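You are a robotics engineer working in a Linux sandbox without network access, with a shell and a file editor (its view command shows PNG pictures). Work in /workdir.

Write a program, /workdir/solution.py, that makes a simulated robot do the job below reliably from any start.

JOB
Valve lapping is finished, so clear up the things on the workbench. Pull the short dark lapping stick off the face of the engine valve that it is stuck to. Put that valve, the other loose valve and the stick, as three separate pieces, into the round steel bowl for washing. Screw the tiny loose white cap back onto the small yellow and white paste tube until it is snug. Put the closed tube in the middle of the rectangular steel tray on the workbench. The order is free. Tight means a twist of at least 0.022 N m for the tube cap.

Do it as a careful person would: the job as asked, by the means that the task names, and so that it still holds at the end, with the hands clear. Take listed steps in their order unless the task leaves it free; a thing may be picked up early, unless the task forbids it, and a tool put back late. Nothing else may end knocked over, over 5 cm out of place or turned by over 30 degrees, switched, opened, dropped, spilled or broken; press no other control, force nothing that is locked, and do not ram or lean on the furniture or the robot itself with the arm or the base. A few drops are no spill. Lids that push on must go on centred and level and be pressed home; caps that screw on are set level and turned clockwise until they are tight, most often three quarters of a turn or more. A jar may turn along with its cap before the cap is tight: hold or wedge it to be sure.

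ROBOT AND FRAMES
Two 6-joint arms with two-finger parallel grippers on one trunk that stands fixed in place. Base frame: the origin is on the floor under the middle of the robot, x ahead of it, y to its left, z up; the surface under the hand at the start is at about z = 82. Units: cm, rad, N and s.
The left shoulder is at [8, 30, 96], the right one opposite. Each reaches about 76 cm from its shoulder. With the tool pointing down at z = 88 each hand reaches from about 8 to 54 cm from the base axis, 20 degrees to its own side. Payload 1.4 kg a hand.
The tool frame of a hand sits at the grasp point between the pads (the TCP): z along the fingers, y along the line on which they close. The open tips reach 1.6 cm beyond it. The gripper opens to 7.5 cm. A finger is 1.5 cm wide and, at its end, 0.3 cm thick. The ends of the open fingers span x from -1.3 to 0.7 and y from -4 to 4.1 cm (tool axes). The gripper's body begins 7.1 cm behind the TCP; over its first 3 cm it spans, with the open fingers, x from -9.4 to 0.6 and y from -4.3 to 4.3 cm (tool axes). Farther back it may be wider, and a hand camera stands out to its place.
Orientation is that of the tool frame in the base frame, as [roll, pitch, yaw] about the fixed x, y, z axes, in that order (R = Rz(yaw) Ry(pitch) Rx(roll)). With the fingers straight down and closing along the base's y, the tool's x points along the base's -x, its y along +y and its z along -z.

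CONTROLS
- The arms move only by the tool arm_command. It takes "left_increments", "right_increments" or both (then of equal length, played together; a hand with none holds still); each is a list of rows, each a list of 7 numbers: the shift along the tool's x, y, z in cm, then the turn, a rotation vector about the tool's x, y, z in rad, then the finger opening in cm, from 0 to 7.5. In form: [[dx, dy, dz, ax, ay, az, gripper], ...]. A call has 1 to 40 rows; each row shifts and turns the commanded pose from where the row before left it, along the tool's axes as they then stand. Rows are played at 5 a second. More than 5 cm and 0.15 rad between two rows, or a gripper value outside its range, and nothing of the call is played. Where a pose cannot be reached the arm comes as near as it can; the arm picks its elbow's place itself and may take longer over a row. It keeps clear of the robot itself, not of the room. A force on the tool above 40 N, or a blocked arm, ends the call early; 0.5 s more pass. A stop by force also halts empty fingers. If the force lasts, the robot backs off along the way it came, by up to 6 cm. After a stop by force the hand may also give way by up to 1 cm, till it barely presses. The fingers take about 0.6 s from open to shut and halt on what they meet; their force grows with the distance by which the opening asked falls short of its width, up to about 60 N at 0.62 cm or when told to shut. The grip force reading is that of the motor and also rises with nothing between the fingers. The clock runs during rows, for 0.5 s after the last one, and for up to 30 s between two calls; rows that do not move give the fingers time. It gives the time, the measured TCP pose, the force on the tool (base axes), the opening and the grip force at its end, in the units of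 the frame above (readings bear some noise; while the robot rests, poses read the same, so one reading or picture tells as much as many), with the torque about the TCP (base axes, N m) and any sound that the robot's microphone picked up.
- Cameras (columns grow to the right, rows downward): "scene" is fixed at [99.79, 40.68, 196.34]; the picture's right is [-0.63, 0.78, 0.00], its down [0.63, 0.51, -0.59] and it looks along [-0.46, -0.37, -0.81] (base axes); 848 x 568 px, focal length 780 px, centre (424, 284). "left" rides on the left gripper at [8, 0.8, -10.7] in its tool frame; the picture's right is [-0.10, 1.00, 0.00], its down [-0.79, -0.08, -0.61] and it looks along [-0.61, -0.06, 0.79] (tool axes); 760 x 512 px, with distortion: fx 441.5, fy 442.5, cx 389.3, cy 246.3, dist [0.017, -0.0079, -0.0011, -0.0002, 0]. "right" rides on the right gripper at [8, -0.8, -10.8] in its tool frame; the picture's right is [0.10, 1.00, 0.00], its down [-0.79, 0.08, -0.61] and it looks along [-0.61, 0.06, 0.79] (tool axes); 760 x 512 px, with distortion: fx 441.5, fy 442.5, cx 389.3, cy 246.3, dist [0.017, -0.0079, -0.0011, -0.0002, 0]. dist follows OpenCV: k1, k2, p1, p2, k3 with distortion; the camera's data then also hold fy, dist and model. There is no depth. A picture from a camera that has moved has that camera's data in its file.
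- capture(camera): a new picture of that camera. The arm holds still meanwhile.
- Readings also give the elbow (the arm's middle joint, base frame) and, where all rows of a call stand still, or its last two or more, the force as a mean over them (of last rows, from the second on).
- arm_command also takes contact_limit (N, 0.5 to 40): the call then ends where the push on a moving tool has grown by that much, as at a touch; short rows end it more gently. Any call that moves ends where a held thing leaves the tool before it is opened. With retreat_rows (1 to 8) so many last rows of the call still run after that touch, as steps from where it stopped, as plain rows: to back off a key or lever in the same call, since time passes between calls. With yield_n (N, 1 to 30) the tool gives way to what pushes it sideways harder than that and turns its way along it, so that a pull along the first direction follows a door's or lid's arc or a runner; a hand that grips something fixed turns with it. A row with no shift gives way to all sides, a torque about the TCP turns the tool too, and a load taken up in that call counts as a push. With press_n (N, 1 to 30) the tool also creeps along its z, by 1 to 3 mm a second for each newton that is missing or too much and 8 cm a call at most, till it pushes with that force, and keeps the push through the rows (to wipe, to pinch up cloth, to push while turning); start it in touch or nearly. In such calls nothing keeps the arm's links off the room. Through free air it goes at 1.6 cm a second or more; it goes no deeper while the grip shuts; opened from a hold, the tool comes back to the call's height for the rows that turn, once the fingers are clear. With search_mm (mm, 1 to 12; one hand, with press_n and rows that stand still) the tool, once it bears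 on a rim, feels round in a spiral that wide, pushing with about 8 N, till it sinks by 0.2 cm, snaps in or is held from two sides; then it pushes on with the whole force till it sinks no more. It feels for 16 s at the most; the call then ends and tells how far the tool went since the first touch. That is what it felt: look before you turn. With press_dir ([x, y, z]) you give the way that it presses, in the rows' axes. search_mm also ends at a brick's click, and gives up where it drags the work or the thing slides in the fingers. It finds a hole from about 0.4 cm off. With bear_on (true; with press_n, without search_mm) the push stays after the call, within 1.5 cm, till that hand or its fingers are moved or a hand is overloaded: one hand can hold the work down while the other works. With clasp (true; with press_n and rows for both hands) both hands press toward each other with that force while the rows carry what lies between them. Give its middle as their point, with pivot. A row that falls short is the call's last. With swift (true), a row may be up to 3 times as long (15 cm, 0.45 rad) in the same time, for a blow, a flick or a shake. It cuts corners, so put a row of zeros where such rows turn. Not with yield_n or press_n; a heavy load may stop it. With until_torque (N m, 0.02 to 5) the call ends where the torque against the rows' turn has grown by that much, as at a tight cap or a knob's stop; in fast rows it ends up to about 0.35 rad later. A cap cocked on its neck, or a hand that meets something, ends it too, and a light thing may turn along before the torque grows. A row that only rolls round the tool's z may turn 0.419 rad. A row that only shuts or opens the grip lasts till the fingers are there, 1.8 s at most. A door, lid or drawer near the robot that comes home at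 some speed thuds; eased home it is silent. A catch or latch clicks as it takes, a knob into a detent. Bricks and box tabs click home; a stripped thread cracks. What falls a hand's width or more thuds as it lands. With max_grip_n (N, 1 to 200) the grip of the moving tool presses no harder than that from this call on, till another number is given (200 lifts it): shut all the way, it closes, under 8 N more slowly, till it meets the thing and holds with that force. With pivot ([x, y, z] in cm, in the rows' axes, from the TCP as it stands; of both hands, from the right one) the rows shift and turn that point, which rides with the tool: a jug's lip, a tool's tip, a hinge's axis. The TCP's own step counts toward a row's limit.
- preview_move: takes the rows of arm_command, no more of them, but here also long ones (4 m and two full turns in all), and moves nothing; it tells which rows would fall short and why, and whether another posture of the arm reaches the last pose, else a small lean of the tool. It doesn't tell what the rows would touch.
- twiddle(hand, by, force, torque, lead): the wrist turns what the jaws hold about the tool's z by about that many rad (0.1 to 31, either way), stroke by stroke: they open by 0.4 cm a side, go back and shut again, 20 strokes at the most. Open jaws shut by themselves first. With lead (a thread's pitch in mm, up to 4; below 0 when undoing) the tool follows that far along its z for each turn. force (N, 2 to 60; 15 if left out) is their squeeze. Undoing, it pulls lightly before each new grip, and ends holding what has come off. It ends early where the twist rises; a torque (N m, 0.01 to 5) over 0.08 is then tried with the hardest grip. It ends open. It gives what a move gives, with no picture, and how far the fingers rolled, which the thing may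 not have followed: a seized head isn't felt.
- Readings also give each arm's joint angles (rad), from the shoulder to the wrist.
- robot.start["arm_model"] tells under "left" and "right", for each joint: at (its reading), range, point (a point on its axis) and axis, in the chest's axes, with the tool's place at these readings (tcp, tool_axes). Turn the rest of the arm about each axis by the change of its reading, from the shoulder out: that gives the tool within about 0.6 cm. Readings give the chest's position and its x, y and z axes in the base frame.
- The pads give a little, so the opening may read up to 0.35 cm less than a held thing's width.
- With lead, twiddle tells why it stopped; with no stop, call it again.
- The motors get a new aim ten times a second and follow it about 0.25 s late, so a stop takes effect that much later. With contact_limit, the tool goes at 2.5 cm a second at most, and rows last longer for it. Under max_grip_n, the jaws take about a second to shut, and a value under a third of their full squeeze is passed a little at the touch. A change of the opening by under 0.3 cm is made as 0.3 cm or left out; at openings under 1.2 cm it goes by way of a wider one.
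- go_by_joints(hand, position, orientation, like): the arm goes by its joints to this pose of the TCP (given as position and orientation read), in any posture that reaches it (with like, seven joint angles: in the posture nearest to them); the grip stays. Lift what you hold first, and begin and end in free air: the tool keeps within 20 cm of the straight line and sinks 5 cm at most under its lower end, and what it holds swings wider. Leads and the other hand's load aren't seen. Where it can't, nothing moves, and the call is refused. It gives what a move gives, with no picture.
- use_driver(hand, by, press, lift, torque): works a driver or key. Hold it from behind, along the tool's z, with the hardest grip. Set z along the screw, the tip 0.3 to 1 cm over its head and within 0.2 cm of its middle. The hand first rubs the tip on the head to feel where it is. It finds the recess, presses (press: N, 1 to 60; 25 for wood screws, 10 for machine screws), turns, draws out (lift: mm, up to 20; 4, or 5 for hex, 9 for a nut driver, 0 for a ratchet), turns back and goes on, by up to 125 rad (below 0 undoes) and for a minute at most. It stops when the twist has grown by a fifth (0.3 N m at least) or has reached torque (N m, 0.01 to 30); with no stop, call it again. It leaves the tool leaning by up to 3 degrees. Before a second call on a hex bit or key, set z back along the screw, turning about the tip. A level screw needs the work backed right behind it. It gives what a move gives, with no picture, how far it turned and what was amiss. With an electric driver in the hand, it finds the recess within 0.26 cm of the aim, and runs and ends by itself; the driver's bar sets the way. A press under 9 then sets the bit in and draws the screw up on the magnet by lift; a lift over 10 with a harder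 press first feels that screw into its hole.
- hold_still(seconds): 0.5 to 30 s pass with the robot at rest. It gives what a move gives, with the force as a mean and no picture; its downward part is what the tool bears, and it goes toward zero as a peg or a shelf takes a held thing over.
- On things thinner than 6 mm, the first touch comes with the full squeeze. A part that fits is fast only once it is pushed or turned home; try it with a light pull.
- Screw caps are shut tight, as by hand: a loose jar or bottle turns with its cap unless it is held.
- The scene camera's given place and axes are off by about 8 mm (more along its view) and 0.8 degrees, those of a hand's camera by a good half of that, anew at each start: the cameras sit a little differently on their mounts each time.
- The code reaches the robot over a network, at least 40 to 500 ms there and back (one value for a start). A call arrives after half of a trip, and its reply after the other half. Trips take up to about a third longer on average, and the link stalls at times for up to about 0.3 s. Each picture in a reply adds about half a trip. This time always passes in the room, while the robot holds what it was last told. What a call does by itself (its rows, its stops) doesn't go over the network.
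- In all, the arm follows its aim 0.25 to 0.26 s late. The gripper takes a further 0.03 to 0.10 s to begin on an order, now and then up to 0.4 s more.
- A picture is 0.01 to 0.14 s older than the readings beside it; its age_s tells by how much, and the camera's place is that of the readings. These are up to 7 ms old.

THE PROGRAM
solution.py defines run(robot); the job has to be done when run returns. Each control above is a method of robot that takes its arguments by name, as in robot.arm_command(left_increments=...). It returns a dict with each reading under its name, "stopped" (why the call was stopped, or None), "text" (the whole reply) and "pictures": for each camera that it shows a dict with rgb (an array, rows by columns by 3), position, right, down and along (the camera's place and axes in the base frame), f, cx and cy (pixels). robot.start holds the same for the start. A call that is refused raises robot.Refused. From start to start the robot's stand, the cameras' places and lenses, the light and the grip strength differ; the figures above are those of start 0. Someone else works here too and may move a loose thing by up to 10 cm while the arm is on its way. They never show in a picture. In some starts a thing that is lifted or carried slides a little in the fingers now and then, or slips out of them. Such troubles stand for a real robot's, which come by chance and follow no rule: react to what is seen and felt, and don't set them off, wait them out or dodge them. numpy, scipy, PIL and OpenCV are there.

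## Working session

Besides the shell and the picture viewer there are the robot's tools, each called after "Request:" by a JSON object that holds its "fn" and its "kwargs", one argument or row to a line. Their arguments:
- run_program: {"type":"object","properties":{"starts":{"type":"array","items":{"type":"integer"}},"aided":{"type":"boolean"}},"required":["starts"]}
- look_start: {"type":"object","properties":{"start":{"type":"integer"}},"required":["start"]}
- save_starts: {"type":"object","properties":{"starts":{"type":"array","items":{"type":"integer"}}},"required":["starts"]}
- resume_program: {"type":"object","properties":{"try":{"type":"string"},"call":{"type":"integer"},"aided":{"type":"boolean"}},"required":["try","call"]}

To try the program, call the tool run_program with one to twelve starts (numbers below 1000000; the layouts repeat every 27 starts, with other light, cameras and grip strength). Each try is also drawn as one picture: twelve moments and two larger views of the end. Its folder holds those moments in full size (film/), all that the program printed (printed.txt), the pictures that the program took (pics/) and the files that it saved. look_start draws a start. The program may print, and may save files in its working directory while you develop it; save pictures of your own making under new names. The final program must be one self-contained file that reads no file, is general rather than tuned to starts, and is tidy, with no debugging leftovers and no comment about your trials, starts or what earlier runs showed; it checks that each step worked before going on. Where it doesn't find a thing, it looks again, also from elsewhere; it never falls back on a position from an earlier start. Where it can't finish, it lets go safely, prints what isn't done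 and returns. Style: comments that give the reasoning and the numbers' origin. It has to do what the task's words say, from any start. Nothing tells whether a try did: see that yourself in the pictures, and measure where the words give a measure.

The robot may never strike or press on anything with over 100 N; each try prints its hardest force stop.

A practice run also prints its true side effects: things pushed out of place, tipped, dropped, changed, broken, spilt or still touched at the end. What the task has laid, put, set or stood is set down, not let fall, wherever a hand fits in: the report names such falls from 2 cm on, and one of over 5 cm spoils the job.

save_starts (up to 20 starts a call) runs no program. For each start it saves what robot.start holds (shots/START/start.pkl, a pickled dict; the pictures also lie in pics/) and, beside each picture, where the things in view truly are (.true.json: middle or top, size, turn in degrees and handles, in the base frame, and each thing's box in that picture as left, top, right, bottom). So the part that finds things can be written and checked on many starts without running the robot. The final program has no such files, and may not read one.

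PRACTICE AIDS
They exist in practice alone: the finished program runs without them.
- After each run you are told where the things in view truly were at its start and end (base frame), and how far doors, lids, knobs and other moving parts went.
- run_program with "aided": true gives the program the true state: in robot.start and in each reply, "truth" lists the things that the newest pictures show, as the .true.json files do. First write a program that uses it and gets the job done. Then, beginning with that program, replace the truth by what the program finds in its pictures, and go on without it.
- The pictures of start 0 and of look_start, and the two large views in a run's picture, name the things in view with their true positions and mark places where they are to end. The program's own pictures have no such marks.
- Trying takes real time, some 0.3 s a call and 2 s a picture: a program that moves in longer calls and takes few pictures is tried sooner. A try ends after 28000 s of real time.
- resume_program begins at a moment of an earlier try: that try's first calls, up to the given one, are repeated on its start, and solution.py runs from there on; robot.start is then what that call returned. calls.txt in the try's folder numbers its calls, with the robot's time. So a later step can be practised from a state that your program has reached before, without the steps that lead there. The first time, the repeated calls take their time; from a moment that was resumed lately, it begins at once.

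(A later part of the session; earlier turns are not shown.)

```bash
cd /workdir; cat src/b_things.py
```

```text
from a_core import *  # BUILD: drop


# ---------------------------------------------------------------- the things

# How a part stands out from the wood beside it: the fall in (warmth, light, green) from
# outside to inside that counts as a full match. Each is about half the usual fall.
GREY, DARK, WHITE, YELLOW = np.array([[6.0, 0, 0], [4.0, 1.8, 0], [3.5, -0.8, 0], [0, 0, -2.5]])


def loop(count):
    """Angles round a circle, each paired with one a little further on."""
    return (np.arange(count)[:, None] + [0, 0.1]) * 2 * np.pi / count


class Rod:
    """A thing made of oval sections along its x axis.

    sections: rows of (x, half width), or of (x, half width, half height, height of the middle)
    rings: the x at which an edge runs round it
    paint: rows of (from x, to x, how it stands out); the first serves to anchor the search
    rest: (height of its origin, rise of its axis in rad) as it lies on a level top"""

    headings = np.radians(np.arange(0, 360, 4))

    def __init__(self, name, sections, rings, paint, rest):
        self.name, self.rings = name, rings
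        self.sections = np.array([s if len(s) == 4 else (*s, s[1], 0) for s in sections], float)
        self.ends = self.sections[[0, -1], 0]
        self.rest = pose([0, 0, rest[0]], rot([0, -rest[1], 0]))
        counts = [int((b - a) / 0.7) + 2 for a, b, _ in paint]
        x = np.concatenate([np.linspace(a, b, n) for (a, b, _), n in zip(paint, counts)])
        self.looks = np.repeat([look for _, _, look in paint], counts, axis=0)
        self.weights = np.repeat(np.power(counts, -0.5), counts)
        wide, _, z = self.section(x)
        self.inside, self.outside = (
            np.stack(np.broadcast_arrays(x[:, None], y, z[:, None]), axis=-1)
            for y in (np.outer(wide, [-0.6, 0, 0.6]), np.outer(1.2 * wide + 0.3, [-1, 1])))
        if paint[0][2] is GREY:  # a steel end must also stop where it should
            tip = np.argmax(np.abs(x[:counts[0]]))
            self.outside[tip, 0] = [x[tip] + np.sign(x[tip]) * 0.9, 0, z[tip]]
        self.anchor = np.array([np.mean(paint[0][:2]), 0, 0])
        self.middle = np.array([self.ends.mean(), 0, self.section(self.ends.mean())[2]])
        self.hull = np.vstack([self.ring(x, 12)[:, 0] for x in self.sections[:, 0]])

    def section(self, x):
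        return [np.interp(x, self.sections[:, 0], column) for column in self.sections.T[1:]]

    def ring(self, x, count):
        wide, high, z = self.section(x)
        angle = loop(count)
        return np.stack([x + 0 * angle, wide * np.cos(angle), z + high * np.sin(angle)], axis=-1)

    def outline(self, eye):
        """Point pairs on the edges that an eye at this place would see if nothing hid them."""
        x = np.arange(self.ends[0] + 0.1, self.ends[1] - 0.05, 0.16)[:, None] + [0, 0.02]
        wide, high, z = self.section(x)
        ey, ez = -(eye[2] - z), eye[1]  # across the line of sight
        size = np.hypot(wide * ey, high * ez) + 1e-9
        sides = [np.stack([x, k * wide ** 2 * ey / size, z + k * high ** 2 * ez / size], axis=-1) for k in (1, -1)]
        return np.vstack(sides + [self.ring(x, int(8 + 32 * self.section(x)[0])) for x in self.rings])

    def beyond_rim(self, points):
        """About how far points are from the thing as seen from above, when it lies."""
        x = points[..., 0]
        return np.maximum(np.abs(points[..., 1]) - self.section(x)[0], np.maximum(self.ends[0] - x, x - self.ends[1]))

    def gap(self, points):
        """About how far points are from the thing; below zero inside."""
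        x, y, z = np.moveaxis(points, -1, 0)
        wide, high, middle = self.section(x)
        radial = np.hypot(y, z - middle) * (1 - 1 / (np.hypot(y / wide, (z - middle) / high) + 1e-9))
        return np.maximum(np.where(np.hypot(y, z - middle) < 0.01, -high, radial),
                          np.maximum(self.ends[0] - x, x - self.ends[1]))


class Cap(Rod):
    """The cap stands on its mouth, so it is a white spot whichever way it is turned."""

    headings = np.zeros(1)

    def __init__(self):
        super().__init__("cap", [(0, 0.72), (0.835, 0.71)], [0, 0.835], [(0, 0.835, WHITE)], (0, np.pi / 2))
        spokes = self.ring(0, 12)[:, 0].reshape(2, 6, 3).swapaxes(0, 1) / 0.72
        self.inside, self.outside = 0.35 * spokes + [0.5, 0, 0], 1.3 * spokes + [0.4, 0, 0]
        self.looks, self.weights = np.tile(WHITE, (6, 1)), np.ones(6)

    def beyond_rim(self, points):
        return np.linalg.norm(points - [0.4, 0, 0], axis=-1) - 0.75


class Vessel:
    """An open steel vessel whose rim is a rectangle with round corners; its origin is on the bench."""

    rest, anchor, middle = np.eye(4), np.zeros(3), np.zeros(3)
    floor = 0.5  # the height at which things came to rest in it

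    def __init__(self, name, half_size, corner, height, wall):
        self.name, self.corner, self.height, self.wall = name, corner, height, wall
        self.straight = np.array(half_size) - corner
        self.headings = np.radians(np.arange(0, 180, 5)) if self.straight.any() else np.zeros(1)
        self.inside, self.outside = (self.rim(out, 32)[:, :1] for out in (-0.5, 0.7))
        self.looks, self.weights = np.tile(GREY, (32, 1)), np.ones(32)

    def beyond_rim(self, points):
        over = np.abs(points[..., :2]) - self.straight
        return np.linalg.norm(np.maximum(over, 0), axis=-1) + np.minimum(over.max(axis=-1), 0) - self.corner

    def rim(self, out, count):
        spokes = np.stack([np.cos(loop(count)), np.sin(loop(count)), 0 * loop(count)], axis=-1)
        points = 8 * spokes
        for _ in range(12):
            points += spokes * (out - self.beyond_rim(points))[..., None]
        return points + self.height * UP

    def outline(self, eye):
        return self.rim(0, 90)

    def gap(self, points):
        """About how far points are from the wall, which leans in by `wall` from the lip to the floor."""
        out, below = self.beyond_rim(points), self.height - points[..., 2]
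        inward = -out - 0.7 - self.wall * np.clip(below / self.height, 0, 1)
        return np.maximum(np.maximum(out, inward), -below)


def valve_sections(head):
    return [(0, head), (0.14, head), (0.34, 0.76 * head), (0.7, 0.4), (1.1, 0.27), (1.5, 0.24), (6.8, 0.24)]


# Sizes in cm, measured in calibrated hand pictures. Valves and stick have their origin on
# the valve's face, the tube at the tip of its nozzle, the cap in its mouth.
VALVE_PAINT = [(2.1, 6.5, GREY), (0.1, 0.5, DARK)]
STICK_SECTIONS = [(-6.68, 0.58), (-5.15, 0.58), (-5.1, 0.4), (-1.35, 0.4), (-1.3, 0.46), (-0.5, 0.66), (-0.01, 0.95)]
STICK_PAINT = [(-6.3, -5.4, GREY), (-4.6, -0.4, DARK)]
TUBE_BODY = [(-6.22, 1.99, 0.03, -0.71), (-5.2, 1.83, 0.22, -0.58), (-3.2, 1.5, 0.55, -0.31),
             (-2.0, 1.28, 0.8, -0.13), (-1.1, 1.07, 0.98, 0), (-0.923, 0.952), (-0.55, 0.36)]
TUBE_PAINT = [(-4.9, -3.5, YELLOW), (-6.0, -5.7, WHITE), (-2.8, -1.4, WHITE)]

LOOSE_VALVE = Rod("loose valve", valve_sections(1.05), [0, 1.8, 6.8], VALVE_PAINT, (1.05, -0.12))
FREED_VALVE = Rod("freed valve", valve_sections(1.24), [0, 1.8, 6.8], VALVE_PAINT, (1.21, -0.145))
STICK = Rod("stick", STICK_SECTIONS, [-6.68, -5.15, -0.01], STICK_PAINT, (0.9, 0.05))
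PAIR = Rod("stick with its valve", STICK_SECTIONS + valve_sections(1.24), [-6.68, -5.15, 0, 1.8, 6.8],
           VALVE_PAINT + STICK_PAINT, (1.22, 0.096))
TUBE = Rod("tube", TUBE_BODY + [(-0.51, 0.326), (0, 0.326)], [-6.22, -5.2, -0.923, 0], TUBE_PAINT, (1.04, 0.05))
CAP = Cap()
BOWL = Vessel("bowl", (7.15, 7.15), 7.15, 5.85, 1.2)
TRAY = Vessel("tray", (10.0, 6.75), 2.6, 3.9, 1.4)


# ---------------------------------------------------------------- finding things

WORK_AREA = (26.5, 76), (-44, 44)  # the part of the bench top that the hands reach, and a rim's width more


def lying(shape, x, y, heading):
    """The pose of a thing at rest on the bench, with its anchor over (x, y)."""
    T = pose(R=rot(heading * UP)) @ shape.rest
    return pose([x, y, BENCH] - apply(T, shape.anchor) * [1, 1, 0]) @ T


def heading_of(T):
    return np.arctan2(T[1, 0], T[0, 0])


def likeness(shape, places, views):
    """For rows of (x, y, heading): how much it looks as if the thing lay there, up to 1.

    A part that no view shows counts as a miss, with half its weight."""
    count = shape.inside.shape[1]
    local = apply(lying(shape, 0, 0, 0), np.concatenate([shape.inside, shape.outside], axis=1))
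    x, y, heading = places.T[:, :, None, None]
    flat = (local[..., 0] + 1j * local[..., 1]) * np.exp(1j * heading) + x + 1j * y
    points = np.stack(np.broadcast_arrays(flat.real, flat.imag, local[..., 2]), axis=-1)
    total, seen = np.zeros((2, len(places), len(local)))
    for view in views:
        near = view.within(view.project(points[:, 0, 0]), -120)
        values = sample(view.layers, view.project(points[near]))
        level = np.einsum("pmkc,mc->pmk", values[..., :3], shape.looks)
        inside = (level[..., :count].mean(axis=-1) + level[..., :count].min(axis=-1)) / 2
        weight = (values[..., 3].min(axis=-1) > 0.99) * view.sharpness(points[near, :, 0])
        total[near] += weight * np.tanh(1.3 * np.maximum(level[..., count:].min(axis=-1) - inside, -0.5))
        seen[near] += weight
    return total / (seen + 1e-9) @ shape.weights / (np.where(seen > 0, 1, 0.5) @ shape.weights)


def spots(shape, views, others):
    """Places on the bench that are greyer (or yellower) than the wood, where the anchor may be."""
    grid = bench_grid(*WORK_AREA, 0.15, apply(lying(shape, 0, 0, 0), shape.inside[0, 0])[2])
    total, seen = np.zeros((2, *grid.shape[:2]), np.float32)
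    for view in views:
        values = sample(view.layers, view.project(grid))
        weight = (values[..., 3] > 0.99) * view.sharpness(grid)
        if weight.any():
            fall = np.percentile(values[weight > 0][:, :3], 60, axis=0) - values[..., :3]
            total += weight * np.clip(fall @ shape.looks[0], 0, 1.5)
            seen += weight
    level = blur(total / (seen + 1e-9), 1)
    if isinstance(shape, Vessel):
        return grid[::7, ::7][blur(level, 20)[::7, ::7] > 0.5][:, :2]
    level -= cv2.morphologyEx(level, cv2.MORPH_OPEN, np.ones((27, 27)))  # nothing over 4 cm wide
    for other, T in others.items():
        level[other.beyond_rim(apply(inv(T), grid)) < 0.6] = 0
    peaks = (level > 0.3) & (level >= cv2.dilate(level, np.ones((5, 5))) - 0.03)
    ranked = grid[peaks][np.argsort(-level[peaks]), :2]
    _, first = np.unique(np.round(ranked / 0.6), axis=0, return_index=True)
    return ranked[np.sort(first)[:400]]


def place_of(shape, T):
    return np.r_[apply(T, shape.anchor)[:2], heading_of(T) * (len(shape.headings) > 1)]


def search(shape, views, others, guess=None):
    """The likeliest resting pose of a thing in the views, and how well it fits, up to 1."""
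    found = spots(shape, views, others)
    places = np.dstack(np.broadcast_arrays(found[:, :1], found[:, 1:], shape.headings))
    best = [] if guess is None else [(np.inf, place_of(shape, guess))]
    for start in range(0, len(places), 30):
        part = places[start:start + 30]
        scores = likeness(shape, part.reshape(-1, 3), views).reshape(len(part), -1)
        best += zip(scores.max(axis=1), part[np.arange(len(part)), scores.argmax(axis=1)])
    if not best:
        return None, 0.0
    places = np.array([place for _, place in sorted(best, key=lambda item: -item[0])[:20]])
    ahead, aside, turn = np.array(list(itertools.product((0, -1, 1, -3, 3), (0, -1, 1), (0, -1, 1)))).T
    for size in (0.5, 0.4, 0.3, 0.2, 0.1):
        shift = size * (ahead + 1j * aside) * np.exp(1j * places[:, 2:])
        tries = places[:, None] + np.dstack([shift.real, shift.imag, 0 * shift.real + 0.12 * size * turn * (len(shape.headings) > 1)])
        scores = likeness(shape, tries.reshape(-1, 3), views).reshape(len(places), -1)
        places = tries[np.arange(len(places)), scores.argmax(axis=1)]
    ranked, found = places[np.argsort(-scores.max(axis=1))], []
    while len(ranked) and len(found) < 3:
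        found.append(confirm(shape, lying(shape, *ranked[0]), views))
        ranked = ranked[np.linalg.norm((ranked - ranked[0]) * [1, 1, 2], axis=1) > 0.8]
    return max(found, key=lambda item: item[1])


def confirm(shape, T, views):
    """A resting pose near T made exact, and how well colours and edges bear it out, up to 1."""
    def worth(view):
        points = apply(T, shape.inside[:, 0])
        return (sample(view.layers, view.project(points))[:, 3] * view.sharpness(points)).mean()

    views = sorted(views, key=worth, reverse=True)[:3]
    (T,), (on_edges,), _ = fit_outlines([(shape, T)], [on_bench(T)], views)
    place = place_of(shape, T)
    return lying(shape, *place), (likeness(shape, place[None], views)[0] + on_edges) / 2


def in_fingers(points, opening):
    """Which points (tool frame) lie inside a finger or the gripper's body."""
    x, y, z = np.moveaxis(points, -1, 0)
    y = np.abs(y) - opening / 2
    finger = (z < 1.7) & (x > -0.75 - 0.85 * (1.6 - z)) & (y > -0.1) & (y < np.interp(z, [-4.5, -1, 1.6], [2.3, 0.9, 0.4]))
    return (x < 0.72) & (z > -10) & (finger | ((z < -6) & (x > -9.4) & (y + opening / 2 < 5)))


def visible(points, view, things, hands):
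    """Which points no thing and no hand (pose, opening) hides from a view."""
    eye = view.camera[:3, 3]
    way = points[:, None] + unit(eye - points)[:, None] * np.r_[0.05:1:0.05, 1:9:0.12][:, None]
    hidden = np.zeros(way.shape[:2], bool)
    for shape, T in things:
        hidden |= shape.gap(apply(inv(T), way)) < -0.025
    for tool, opening in hands:
        hidden |= in_fingers(apply(inv(tool), way), opening)
    uv = view.project(points)
    return ~hidden.any(axis=1) & view.within(uv)


def edge_score(view, edges, outlines):
    """How well each of many outlines follows clean edges; print, with edges all ways, counts nothing."""
    uv = view.project(outlines)
    length = np.linalg.norm(uv[..., 1, :] - uv[..., 0, :], axis=-1).mean(axis=0)
    uv, n = with_normals(uv)
    across, along = edge_strength(edges, uv, n), edge_strength(edges, uv, n[..., ::-1] * [-1, 1])
    return (across - along) / (across + along + 0.02) * view.within(uv) @ length / length.sum()


def scout(pairs, frame, spread, view):
    """The pixels at which an outline fits best, sought widely so that no neighbouring edge
    misleads the exact fit: random poses, drawn ever nearer to the best ones so far."""
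    local, chance, best = apply(inv(frame), pairs), np.random.default_rng(0), np.zeros((1, 6))
    for scale, softness in ((1.3, 2.5), (0.5, 2), (0.25, 1.5), (0.12, 1)):
        x = best[chance.integers(len(best), size=2000)] + scale * spread * chance.normal(size=(2000, 6))
        moved = apply(frame, local + x[:, None, None, :3] + np.cross(x[:, None, None, 3:], local))
        score = edge_score(view, blur(view.edges, softness), moved) - 0.005 * ((x / spread) ** 2).sum(axis=1)
        best = x[np.argsort(-score)[:40]]
    return view.project(moved[score.argmax(), :, 0])


def fit_outlines(things, freedoms, views, holders=None):
    """Move things (shape, pose) onto the edges in the views.

    A freedom is (frame, spread): how far a thing may be shifted along and turned about that
    frame's axes. For held things, `holders` tells which view's hand each belongs to.
    Returns the poses, the share of each outline that lies on edges, and how far the last
    view's hand is from where the calibration has it, if the first one's is right."""
    held, count = holders is not None, len(things)
    play = 0.3 if held else 0.12  # the calibration is less exact far from the survey's postures
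    spread = np.concatenate([s for _, s in freedoms] + [[play] * 3] * (len(views) - 1))

    def shifts(x):
        return np.r_[0, 0, 0, x[6 * count:]].reshape(-1, 3)

    def poses(x):
        return [pose(shifts(x)[holders[i] if held else 0]) @ F @ step(x[6 * i:6 * i + 6]) @ inv(F) @ T
                for i, ((_, T), (F, _)) in enumerate(zip(things, freedoms))]

    def outline(x):
        moved = poses(x)
        return [views[k].project(apply(moved[i], pairs) - shifts(x)[k]) for k, i, pairs in parts]

    def visible_parts(x):
        for k, view in enumerate(views):
            seen = [(shape, pose(-shifts(x)[k]) @ T) for (shape, _), T in zip(things, poses(x))]
            hands = [(pose(shift - shifts(x)[k]) @ v.tool, v.opening) for v, shift in zip(views, shifts(x)) if held]
            for i, (shape, T) in enumerate(seen):
                pairs = shape.outline(apply(inv(T), view.camera[:3, 3]))
                points = apply(T, pairs[:, 0])
                keep = visible(points, view, seen, hands)
                if not held:
                    keep &= sample(view.layers, view.project(points))[:, 3] > 0.99
                if keep.sum() > 4:
                    yield k, i, pairs[keep]

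    x = np.zeros(len(spread))
    if held:
        parts, marks = list(visible_parts(x)), []
        for k, i, pairs in parts:
            frame, own = freedoms[i]
            wide = np.hypot(own, np.repeat([play * (holders[i] != k), 0], 3))
            marks.append(scout(apply(things[i][1], pairs), frame, wide, views[k]))
        x = least_squares(lambda x: np.concatenate([(uv[:, 0] - mark).ravel() / 5 for uv, mark in zip(outline(x), marks)]
                                                   + [x / spread]), x, x_scale=spread).x
    for reaches in ((4, 3) if held else (8, 5), (3, 2)):  # what is hidden changes as the things move
        parts = list(visible_parts(x))
        if not parts:
            return poses(x), np.zeros(count), np.zeros(3)
        x, fits = snap_outline(outline, [views[k].edges for k, _, _ in parts], x, spread, reaches)
    fits = [np.concatenate([fit for fit, part in zip(fits, parts) if part[1] == i] + [[]]) for i in range(count)]
    return poses(x), np.array([fit.sum() / max(len(fit), 15) for fit in fits]), shifts(x)[-1]


def on_bench(T):
    """The freedom of a thing that lies on the bench."""
    return pose(T[:3, 3]), np.array([0.5, 0.5, 0.03, 0.003, 0.003, 0.15])


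def look_into(vessel, at, view):
    """Wipe all edges from a view but those inside a vessel that are not the vessel's own."""
    def pixels(out, down):
        return [view.project(apply(at, vessel.rim(out, 60)[:, 0] - down * UP)).round().astype(np.int32)]

    inside = cv2.fillPoly(np.zeros(view.size[::-1], np.uint8), pixels(-0.95, 0), 1)
    cv2.polylines(inside, pixels(-0.3 - vessel.wall, vessel.height - vessel.floor), True, 0, 9)
    view.edges *= (inside * view.layers[..., 3])[..., None]


def on_floor(shape, vessel, at, view):
    """The likeliest pose of a thing in a vessel, and how well its outline follows edges there.

    Steel does not stand out from steel by its colour, so only edges count. Those of the
    thing are then wiped from the view, so that it is not found twice."""
    grid = bench_grid((-7, 7), (-7, 7), 0.17, vessel.floor).reshape(-1, 3)
    grid = apply(at, grid[vessel.beyond_rim(grid) < -3.4])  # half a piece's length from the rim
    edges, eye, found = blur(view.edges, 1.5), view.camera[:3, 3] - at[:3, 3], []
    for heading in shape.headings:
        T = pose(R=rot(heading * UP)) @ pose(-shape.middle * [1, 0, 0]) @ shape.rest
        pairs = shape.outline(apply(inv(T), eye))[::3]
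        pairs = pairs[shape.gap(pairs[:, 0] + 0.1 * unit(apply(inv(T), eye))) > -0.03]
        scores = edge_score(view, edges, apply(T, pairs) + grid[:, None, None])
        found.append((pose(grid[scores.argmax()]) @ T, scores.max()))
    T, score = max(found, key=lambda item: item[1])
    for a, b in zip(shape.sections[:, 0], shape.sections[1:, 0]):
        corners = view.project(apply(T, np.r_[shape.ring(a, 12), shape.ring(b, 12)][:, 0]))
        corners = cv2.convexHull(corners.round().astype(np.int32))
        cv2.polylines(cv2.fillPoly(view.edges, [corners], 0), [corners], True, 0, 7)
    return T, score
```

```bash
cd /workdir; cat src/c_motion.py
```

```text
from b_things import *  # BUILD: drop


# ---------------------------------------------------------------- moving the arms

class Setback(Exception):
    """A step went wrong in a way that another try may mend."""


class Link:
    """The robot and its latest readings."""

    def __init__(self, robot):
        self.robot, self.reply = robot, robot.start
        self.sounds = ""  # all that the microphone has picked up

    def command(self, **arguments):
        try:
            self.reply = self.robot.arm_command(**arguments)
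        except self.robot.Refused as refusal:
            raise Setback(f"a move was refused ({refusal})") from refusal
        self.sounds += str(self.reply.get("heard", ""))
        return self.reply


def downward(yaw, tilt=0.0, lean=0.0):
    """The fingers pointing down; at yaw 0 they close along y and a tilt points them ahead."""
    return rot(yaw * UP) @ rot([0, -tilt, 0]) @ rot([lean, 0, 0]) @ np.diag([-1.0, 1.0, -1.0])


def raised(T, height):
    return pose(height * UP) @ T


def between(A, B, share):
    return pose(A[:3, 3] + share * (B - A)[:3, 3], rot(share * turn_of(B @ inv(A))) @ A[:3, :3])


def distance(A, B):
    """How far two tool poses are apart; a turn counts by what it does 8 cm from the pads."""
    return np.hypot(np.linalg.norm((A - B)[:3, 3]), 8 * np.linalg.norm(turn_of(A @ inv(B))))


def hand_hull(opening):
    """Points on the outside of a hand: fingers as measured, body as given, camera as a ball."""
    z = np.linspace(1.6, -6.2, 9)
    front = np.c_[0.65 + 0 * z, np.interp(z, [-4.5, -1.3, 1.6], [2.2, 0.85, 0.32]), z]
    back = np.c_[-0.7 - 0.83 * (1.6 - z), 0.32 + 0 * z, z]
    finger = np.r_[front, back, (front + back) / 2, front * [1, 0, 1]]
    body = list(itertools.product(np.linspace(-9.4, 0.7, 8), np.linspace(-4.4, 4.4, 7), [-7.0]))
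    rail = list(itertools.product(np.linspace(-9.4, 0.7, 8), (-5.5, 5.5), [-10.0]))
    ball = [9, 0, -12] + 3.2 * unit(np.array([p for p in itertools.product((-1, 0, 1), repeat=3) if any(p)]))
    return np.r_[on_finger(finger, opening, 1), on_finger(finger, opening, -1), body, rail, ball]


def room(points, things):
    """The least distance from a cloud of points (last axis but one) to any of the things."""
    gaps = [shape.gap(apply(inv(T), points)).min(axis=-1) for shape, T in things.items()]
    return np.min(gaps + [np.full(points.shape[:-2], 99.0)], axis=0)


class Arm(Kinematics):
    """One arm, moved by where its fingers truly are."""

    PARKED = np.array([0, 0, 1.8, 1.25, 1.57, 0])
    MARGIN = np.array([0.1, 0.1, 0.6, 0.06, 0.25, 0.08])  # from the joints' stops and from a straight arm
    SLACK = np.array([3.5, 12, 7, 7, 7, 4.5]) * 1e-3  # by how much friction makes each joint trail, measured

    def __init__(self, link, side):
        super().__init__(link.robot.start, side)
        self.link, self.opening = link, 7.5
        self.commanded = read_tool(link.reply, side)  # rows are steps from this pose, so it is kept count of
        self.sag = np.array([0, -4e-3, 0, 0, 0, 0])  # what the joints lack whichever way they move
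        self.offset = np.zeros(3)  # what the other hand's camera has shown of this one's place
        # What it holds, that thing's pose in the tool frame, and the width read when it was taken.
        self.load, self.grip, self.load_width = None, None, 0.0

    @property
    def q(self):
        """The joint angles, made finer by the pose reading."""
        q = np.array(self.link.reply[self.side + "_joint angles"])[JOINTS]
        exact = self.inverse(read_tool(self.link.reply, self.side), q, -0.15)
        return q if exact is None else exact

    @property
    def tool(self):
        return self.true_tool(self.q, read_tool(self.link.reply, self.side))

    @property
    def width(self):
        return self.link.reply[self.side + "_width"]

    def holds(self):
        return self.load is not None and self.width > 0.5 * self.load_width

    def check_hold(self):
        if not self.holds():
            raise Setback(f"the {self.load.name} has slipped out of the {self.side} hand")

    def shift_calibration(self, shift):
        self.offset = self.offset + shift
        self.errors = self.errors + np.r_[np.zeros(6), shift, np.zeros(9)]

    def hull(self, opening=None):
        points = hand_hull(self.width if opening is None else opening)
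        return points if self.load is None else np.r_[points, apply(self.grip, self.load.hull)]

    def reach(self, goal):
        """The joint readings for a tool pose, if it is reached with a margin."""
        way = goal[:3, 3] - self.points[0]
        seed = np.array([-self.mirror * np.arctan2(way[1], way[0]), 0.6, 1.5, 1.1, 1.57, 0])
        q = self.true_inverse(goal, seed, -0.15)
        return q if q is not None and (np.minimum(q - self.low, self.high - q) > self.MARGIN).all() else None

    def above(self, goal, height, back=0.0):
        """A reachable pose over a goal and `back` along the fingers, tipped outward if the wrist
        or the arm's length needs it."""
        across = unit(np.cross(goal[:3, 3] - self.points[0], UP))
        for tilt in (0, 0.12, 0.25, 0.4):
            over = pose(goal[:3, 3] + height * UP, rot(tilt * across) @ goal[:3, :3]) @ pose([0, 0, -back])
            if self.reach(over) is not None:
                return over
        return None

    def view(self):
        picture = self.link.robot.capture(camera=self.side)["pictures"][self.side]
        return View(picture, self, self.q, self.width)

    def send(self, aims, **options):
        """Command a list of poses as they would be read."""
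        for start in range(0, len(aims), 40):
            part = aims[start:start + 40]
            steps = [inv(A) @ B for A, B in zip([self.commanded] + part, part)]
            rows = [[*map(float, T[:3, 3]), *map(float, turn_of(T)), self.opening] for T in steps]
            reply = self.link.command(**{self.side + "_increments": rows}, **options)
            short = any(key.startswith(self.side + " hand out of reach") for key in reply)
            self.commanded = read_tool(reply, self.side) if reply["stopped"] or short else part[-1]
            if reply["stopped"]:
                raise Setback(f"the {self.side} arm stopped ({reply['stopped']})")

    def play(self, path):
        """Go through a list of joint readings, commanding each joint ahead of its friction."""
        last, lead, aims = self.q, np.zeros(6), []
        for q in path:
            lead = np.clip(lead + 2 * (q - last), -self.SLACK, self.SLACK)
            aims.append(self.forward(q + lead + self.sag))
            last = q
        self.send(aims)

    def follow(self, poses):
        """Go through a list of true tool poses. Returns the joint readings meant for the last."""
        path = [self.q]
        for goal in poses:
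            path.append(self.true_inverse(goal, path[-1], -0.15))
            if path[-1] is None:
                raise Setback(f"the {self.side} arm cannot follow a path")
        self.play(path[1:])
        return path[-1]

    def line(self, goal, pace=1.5):
        now = self.tool
        count = int(max(distance(now, goal) / pace, np.linalg.norm(turn_of(goal @ inv(now))) / 0.09)) + 1
        return self.follow([between(now, goal, share) for share in np.linspace(0, 1, count + 1)[1:]])

    def settle(self, goal, tolerance):
        """Go straight to a pose in free air, to within one tolerance or one for each of the tool's axes.

        Each move ends about a millimetre off by chance, so it is repeated, and only a share
        of each miss is put down to sag."""
        for _ in range(8):
            miss = self.line(goal) - self.q
            self.sag = np.clip(self.sag + 0.25 * miss, -0.03, 0.03)
            if np.linalg.norm((inv(goal) @ self.tool)[:3, 3] / tolerance) < 1:
                break

    def back_off(self, length):
        self.line(self.tool @ pose([0, 0, -length]), 1.0)

    def swing(self, q, things):
        """Go by the joints, with the shoulder raised on the way as far as the things call for."""
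        start, hull = self.q, self.hull()
        shares = np.linspace(0, 1, 41)[:, None]
        for hump in np.arange(0, 0.45, 0.05):
            path = start + (q - start) * shares
            path[:, 1] -= hump * np.minimum(1, 5 * np.minimum(shares, 1 - shares))[:, 0]
            points = np.array([apply(self.true_tool(p), hull) for p in path])
            free = np.minimum(room(points, things), points[..., 2].min(axis=1) - BENCH)
            if (free > np.minimum(2.5, np.minimum(free[0] + 8 * shares, free[-1] + 8 * (1 - shares)))[:, 0] - 0.3).all():
                break
        reads = [self.forward(p) for p in path]
        effort = np.cumsum([0] + [max(np.linalg.norm((A - B)[:3, 3]) / 3, np.linalg.norm(turn_of(A @ inv(B))) / 0.1)
                                  for A, B in zip(reads, reads[1:])]) + 1e-9 * np.arange(41)
        even = np.linspace(0, 1, int(1.3 * effort[-1]) + 3)
        eased = (even - 0.1 * np.sin(2 * np.pi * even) / 1.1) * effort[-1]
        self.play(np.array([np.interp(eased, effort, joint) for joint in path.T]).T[1:])

    def travel(self, goal, things):
        self.shift_calibration(-self.offset)  # that held only near the present posture
        q = self.reach(goal)
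        if q is None:
            raise Setback(f"a pose is out of the {self.side} arm's reach")
        self.swing(q, things)

    def fingers(self, opening, **options):
        self.opening = float(opening)
        self.send([self.commanded] * 2, **options)

    def let_go(self, opening):
        self.fingers(opening)
        self.load = None
```

```bash
cd /workdir; sed -n 1,330p src/d_job.py
```

```text
from c_motion import *  # BUILD: drop


# ---------------------------------------------------------------- the job

# How each thing is taken: where along its axis, the opening to come down with, the squeeze
# in N and the width that the shut fingers then read.
GRIPS = {LOOSE_VALVE: (2.4, 2.4, 40, 0.4), FREED_VALVE: (2.4, 2.4, 200, 0.4), STICK: (-3.1, 2.6, 40, 0.7),
         PAIR: (-3.1, 2.6, 40, 0.7), TUBE: (-1.8, 4.6, 20, 2.7), CAP: (0.42, 3.2, 10, 1.41)}
FOR_BOWL = (LOOSE_VALVE, FREED_VALVE, STICK, PAIR)
SEEN = 0.55  # a thing that is there fits by 0.6 to 0.95, other things by less

# Joint readings that turn each joint both ways and show both cameras the middle of the bench.
SURVEY = np.array([[0.3, 0.0, 1.8, 1.25, 1.6, 0.3], [0.35, 0.75, 0.9, 1.2, 1.7, -1.2],
                   [0.75, 0.3, 1.5, 1.05, 1.55, -1.1], [0.8, 0.4, 1.3, 1.35, 1.6, 0.65],
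                   [0.75, 0.5, 1.3, 1.2, 1.55, 1.7], [0.45, 0.25, 1.95, 0.4, 0.9, 0.5]])
SWEEP = [(x, y) for x in (34, 46, 58) for y in (-26, -9, 9, 26)]


class Missing(Setback):
    """A thing has been looked for all over the bench in vain."""


def middle_of(shape, T):
    return apply(T, shape.middle)


def rolled(T, up):
    """The pose of a round thing, turned about its axis so that its z is nearest to `up`."""
    y = unit(np.cross(up, T[:3, 0]))
    return pose(T[:3, 3], np.c_[T[:3, 0], y, np.cross(T[:3, 0], y)])


def about_x(angle, shift=0.0):
    return step([shift, 0, 0, angle, 0, 0])


def at_rest(shape, T):
    """The pose that a thing comes to on the bench when it is let go at T."""
    return lying(shape, *place_of(shape, T))


def in_hand(tool):
    """The freedom of a held thing: it can slide and swivel between the pads, and little else."""
    return tool, np.array([0.3, 0.1, 0.3, 0.04, 0.1, 0.03])


class Job:
    def __init__(self, robot):
        self.link = Link(robot)
        self.left, self.right = self.arms = [Arm(self.link, side) for side in ("left", "right")]
        self.known = {}  # where each thing on the bench was last seen
        self.stowed = {BOWL: [], TRAY: []}  # what has been seen to lie in each vessel
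        self.unchecked = set()  # what has left the fingers over its vessel and not been seen since
        self.apart = False  # whether the stick is off its valve
        self.capped = False  # whether the cap sits on the tube, tight or not

    def other(self, arm):
        return self.right if arm is self.left else self.left

    def besides(self, *shapes):
        return {shape: T for shape, T in self.known.items() if shape not in shapes}

    # ------------------------------------------------------------ looking

    def survey(self):
        """Calibrate both arms on the wood's grain, and get a first idea of where things are."""
        views = []
        for arm in self.arms[::-1]:
            for q in SURVEY:
                arm.swing(q, {})
                views.append(arm.view())
            arm.swing(arm.PARKED, {})
            if calibrate_mount(arm, [view for view in views if view.arm is arm]) < 0.7:
                raise Setback(f"the {arm.side} camera does not show its fingers clearly")
        for view in views:
            view.locate()
        if calibrate_arms(self.arms, views) < 200:
            raise Setback("too few marks on the bench top agree")
        for shape in (BOWL, TRAY, TUBE, PAIR, LOOSE_VALVE, CAP):
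            self.notice(shape, views, 0.45)

    def notice(self, shape, views, needed=SEEN):
        """Search the views for a thing, and remember where it is."""
        T, fit = search(shape, views, self.besides(shape), self.known.get(shape))
        if fit > needed:
            self.known[shape] = T
        return fit > needed

    def look_at(self, point, far, side=0.0):
        """A steep view from about `far` with the point in its upper half, which the fingers leave
        free. `side` is the turn of the hand that is preferred."""
        sight = unit(np.array([-0.39, 0, 0.92]))
        aim = np.array([8, 0, -10.7]) + far * sight
        for arm in sorted(self.arms, key=lambda arm: 25 * (arm.load is not None) - arm.mirror * point[1]):
            ahead = np.arctan2(*(point - arm.points[0])[1::-1])
            options = []
            for turn, tilt in itertools.product(np.arange(-1.95, 2, 0.65), np.arange(-0.2, 0.75, 0.1)):
                R = downward(ahead, tilt) @ rot([0, 0, turn])
                options.append((0.25 * abs(turn - side) + np.arccos(-R[2] @ sight), pose(point - R @ aim, R)))
            tool = self.choose(arm, options, arm.hull(), self.known, 2.5, 1.5)
            if tool is not None:
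                self.go(arm, tool)
                return [arm.view()]
        return []

    def find(self, shape):
        """Look where a thing was last seen, then all over the bench, nearest places first."""
        near = 30 if isinstance(shape, Vessel) else 23

        def look_closely():
            return self.notice(shape, self.look_at(middle_of(shape, self.known[shape]), near))

        if shape in self.known and look_closely():
            return
        last = middle_of(shape, self.known.pop(shape))[:2] if shape in self.known else np.array([40, 0])
        for spot in [last] + sorted(SWEEP, key=lambda spot: np.linalg.norm(spot - last)):
            if self.notice(shape, self.look_at(np.r_[spot, BENCH], 32), 0.45) and look_closely():
                return
            self.known.pop(shape, None)
        raise Missing(f"the {shape.name} is nowhere to be seen")

    def seen_in(self, vessel, shape):
        """The pose of a thing in a vessel, if it is seen there beside those put in before."""
        for side in (-2, 2, 0):  # a hand turned aside brings its camera farthest over the near wall
            views = self.look_at(self.known[vessel][:3, 3], 28, side)
            if not self.notice(vessel, views):
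                self.find(vessel)
                continue
            look_into(vessel, self.known[vessel], views[0])
            # The two valves pass for each other; the stick goes first since it is the plainest.
            pieces = sorted(self.stowed[vessel] + [shape], key=lambda piece: piece is not STICK)
            found = {piece: on_floor(piece, vessel, self.known[vessel], views[0]) for piece in pieces}
            if all(fit > 0.0 for _, fit in found.values()):
                return found[shape][0]
        return None

    def measure(self, things):
        """Fit things (shape, pose, freedom, holder) to both hand cameras' views, and bring the right
        arm's calibration into line with the left one's. Returns the poses and how well they fit."""
        views = [arm.view() for arm in self.arms]
        poses, fits, shift = fit_outlines([thing[:2] for thing in things], [thing[2] for thing in things], views,
                                          [self.arms.index(thing[3]) for thing in things])
        if min(fits) > 0.45:
            self.right.shift_calibration(shift)
        return poses, fits

    def measure_loads(self):
        """See how the things sit in the fingers now; they may have slid."""
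        arms = [arm for arm in self.arms if arm.load is not None]
        for arm in arms:
            arm.check_hold()
        poses, fits = self.measure([(arm.load, arm.tool @ arm.grip, in_hand(arm.tool), arm) for arm in arms])
        for arm, fit in zip(arms, fits):
            if fit <= 0.45:
                raise Setback(f"the {arm.load.name} is not seen clearly in the {arm.side} hand")
        for arm, T in zip(arms, poses):
            arm.grip = inv(arm.tool) @ T

    # ------------------------------------------------------------ planning

    def choose(self, arm, options, hull, things, wanted=0.8, least=0.15, also=lambda tool: True):
        """The cheapest of (cost, tool pose) that is in reach and clear; a narrow gap costs extra."""
        if not options:
            return None
        costs, tools = zip(*options)
        free = room(np.array([apply(tool, hull) for tool in tools]), things)
        for k in np.argsort(costs + np.maximum(wanted - free, 0)):
            if free[k] > least and arm.reach(tools[k]) is not None and also(tools[k]):
                return tools[k]
        return None

    def grasp_for(self, arm, shape, T, any_way=False):
        """The tool pose for taking a lying thing as the next step needs it, or just anyhow."""
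        spot, opening = apply(T, [GRIPS[shape][0], 0, 0]), GRIPS[shape][1]
        hull = hand_hull(opening)
        if shape is CAP:
            ahead = np.arctan2(*(spot - arm.points[0])[1::-1])
            yaws = [(0.1 * abs(yaw), ahead + yaw) for yaw in np.arange(-1.8, 1.81, 0.3)]
        else:  # for the other hand, the nozzle has to point to the camera's side and the stem away from it
            needed = {} if any_way else {TUBE: [np.pi], PAIR: [0]}
            yaws = [(0, heading_of(T) + turn) for turn in needed.get(shape, [0, np.pi])]
        # The bowl is so far out that the hand gets there tilted: take its pieces tilted, too.
        best = 0.35 if shape in FOR_BOWL and not any_way else 0
        slants = [(0, 0)] if shape in (CAP, TUBE) and not any_way else list(
            itertools.product((-0.2, 0, 0.18, 0.35, 0.5), (0, -0.15, 0.15)))
        options = []
        for (cost, yaw), (tilt, lean) in itertools.product(yaws, slants):
            R = downward(yaw, tilt, lean)
            lowest = (hand_hull(GRIPS[shape][3] if lean == 0 else opening) @ R[2]).min()
            depth = (BENCH + 0.18 - lowest - spot[2]) / -R[2, 2]  # the fingertips just clear the top
            if depth < 1.42:
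                options.append((cost + abs(tilt - best) + 3 * abs(lean), pose(spot - depth * R[:, 2], R)))
        return self.choose(arm, options, hull, self.besides(shape), also=lambda tool: arm.above(tool, 0, 6) is not None)

    def put_for(self, arm, spots, floor, yaws, height, also=lambda T: True):
        """The tool pose for setting the load down with its middle over one of (cost, x, y)."""
        shape, hull = arm.load, arm.hull(arm.width + 1.2)
        resting = middle_of(shape, shape.rest)[2]
        options = []
        for (turn_cost, yaw), tilt, lean in itertools.product(yaws, np.arange(-0.2, 0.7, 0.1), np.arange(-0.45, 0.5, 0.15)):
            R = downward(yaw, tilt, lean)
            middle, z = R @ middle_of(shape, arm.grip), floor + 0.15 - (hull @ R[2]).min()
            fall = z + middle[2] - floor - resting
            if fall < (0.3 if shape is CAP else 1.5):
                options += [(cost + turn_cost + fall + 0.5 * abs(lean), pose([x - middle[0], y - middle[1], z], R))
                            for cost, x, y in spots]
        options = sorted(options, key=lambda option: option[0])[:3000]
        return self.choose(arm, options, hull, self.known,
                           also=lambda tool: arm.above(tool, height) is not None and also(tool @ arm.grip))

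    def free_spots(self, x, y, radius):
        """Places on the bench round (x, y), by their distance, with nothing within a radius."""
        grid = bench_grid((35, 47), (y - 12, y + 13), 3, BENCH + 0.5).reshape(-1, 3)
        free = np.min([other.beyond_rim(apply(inv(T), grid)) for other, T in self.known.items()] + [99 + 0 * grid[:, 0]], axis=0)
        cost = 0.04 * np.hypot(grid[:, 0] - x, grid[:, 1] - y) + 0.5 * np.maximum(radius - free, 0)
        return [(cost[k], *grid[k, :2]) for k in np.argsort(cost)[:6]]

    def vessel_pose(self, arm, vessel, aside, height):
        """The tool pose for setting the load down in a vessel, `aside` from its middle."""
        centre = self.known[vessel][:3, 3]
        out = unit((centre - arm.points[0]) * [1, 1, 0])
        ahead = np.arctan2(out[1], out[0])
        # Pieces in the bowl lie side by side, so they keep to one direction.
        yaws = np.arange(-0.2, 0.21, 0.1) if vessel is BOWL else np.arange(-1.8, 1.81, 0.3)
        spots = [(0.5 * abs(shift) + abs(aside - across), *(centre + shift * out + across * np.cross(UP, out))[:2])
                 for shift in (0, -0.6, 0.6, -1.2) for across in {aside, 0.7 * aside}]
        tool = self.put_for(arm, spots, BENCH + vessel.floor, [(0.05 * abs(yaw), ahead + yaw) for yaw in yaws], height)
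        if tool is None:
            raise Setback(f"the {arm.side} hand cannot reach into the {vessel.name}")
        return tool

    # ------------------------------------------------------------ handling

    def park(self, arm):
        """Out of the other arm's way; a load waits low over the bench, where a slip does no harm."""
        if arm.load is None:
            if np.abs(arm.q - arm.PARKED).max() > 0.15:
                arm.swing(arm.PARKED, self.known)
        elif arm.mirror * arm.tool[1, 3] < 17:
            yaws = [(0.1 * abs(yaw), yaw) for yaw in np.arange(-1.2, 1.3, 0.4)]
            tool = self.put_for(arm, self.free_spots(38, arm.mirror * 30, 6), BENCH, yaws, 2)
            if tool is None:
                raise Setback(f"the {arm.side} hand finds no place to wait")
            arm.travel(arm.above(tool, 2), self.known)

    def go(self, arm, tool):
        self.park(self.other(arm))
        arm.travel(tool, self.known)

    def shut_on(self, arm, shape, T):
        _, opening, force, width = GRIPS[shape]
        arm.fingers(0, max_grip_n=force)
        if not abs(arm.width - width) < 0.2 + 0.15 * width:
            arm.fingers(opening)
            raise Setback(f"the {arm.side} hand missed the {shape.name}")
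        grip = inv(arm.tool) @ T
        grip[1, 3] = 0  # the pads draw it to their middle
        arm.load, arm.load_width = shape, arm.width
        arm.grip = rolled(grip, [1, 0, 0] if shape is CAP else [0, 0, -1])
        self.known.pop(shape, None)

    def take(self, arm, shape, any_way=False):
        """Pick a thing up. It is looked at from just above and again between the fingers,
        since it may have been moved while the hand was on its way."""
        if arm.load is shape:
            return
        if self.other(arm).load is shape:
            self.lay_ready(self.other(arm), arm)
        self.free_hand(arm)
        sure = shape in self.known
        for _ in range(6):
            if not sure:
                self.find(shape)
            grasp = self.grasp_for(arm, shape, self.known[shape], any_way)
            if grasp is None:
                if any_way:
                    break
                self.bring_within_reach(arm, shape)
                continue
            arm.opening = GRIPS[shape][1]
            self.go(arm, arm.above(grasp, 0, 6))
            before = self.known[shape]
            sure = self.notice(shape, [arm.view()])
            grasp = self.grasp_for(arm, shape, self.known[shape], any_way) if sure else None
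            if grasp is None or distance(before, self.known[shape]) > 2:
                continue
            arm.settle(raised(grasp, 2.4), 0.25)
            arm.line(grasp, 0.5)
            T, fit = confirm(shape, self.known[shape], [arm.view()])
            if fit < 0.4:
                arm.line(raised(arm.tool, 4))
                sure = False
                continue
            self.shut_on(arm, shape, T)
            arm.line(raised(arm.tool, 2.5), 0.8)
            arm.check_hold()
            return
        raise Setback(f"the {arm.side} hand gets no hold of the {shape.name}")

    def set_down(self, arm, tool, height):
        """From above, lower the load to a tool pose, let go and come back up."""
        arm.settle(raised(tool, 1.0), 0.3)
        arm.line(tool, 0.4)
        arm.check_hold()
        arm.fingers(arm.width + 1.2)
        self.note_release(arm)
        arm.follow([raised(tool, 0.7), raised(tool, 1.5)])
        arm.line(arm.above(tool, height))

    def note_release(self, arm):
        """Note where the load will have come to lie, now that it has left the fingers."""
        shape, T = arm.load, arm.tool @ arm.grip
        vessel = TRAY if shape is TUBE else BOWL
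        if vessel in self.known and vessel.beyond_rim(apply(inv(self.known[vessel]), middle_of(shape, T))) < 1:
            self.unchecked.add(shape)
        else:
            self.known[shape] = at_rest(shape, T)
        arm.load = None

    def lay_on_bench(self, arm, y, also=lambda T: True):
        shape = arm.load
        yaws = [(0.05 * abs(yaw), yaw) for yaw in np.arange(-3, 3.1, 0.3)]
        tool = self.put_for(arm, self.free_spots(39, y, 6.5), BENCH, yaws, 4.5, lambda T: also(at_rest(shape, T)))
        if tool is None:
            raise Setback(f"there is no place for the {shape.name} on the bench")
        self.go(arm, arm.above(tool, 3))
        self.set_down(arm, tool, 4.5)

    def free_hand(self, arm):
```

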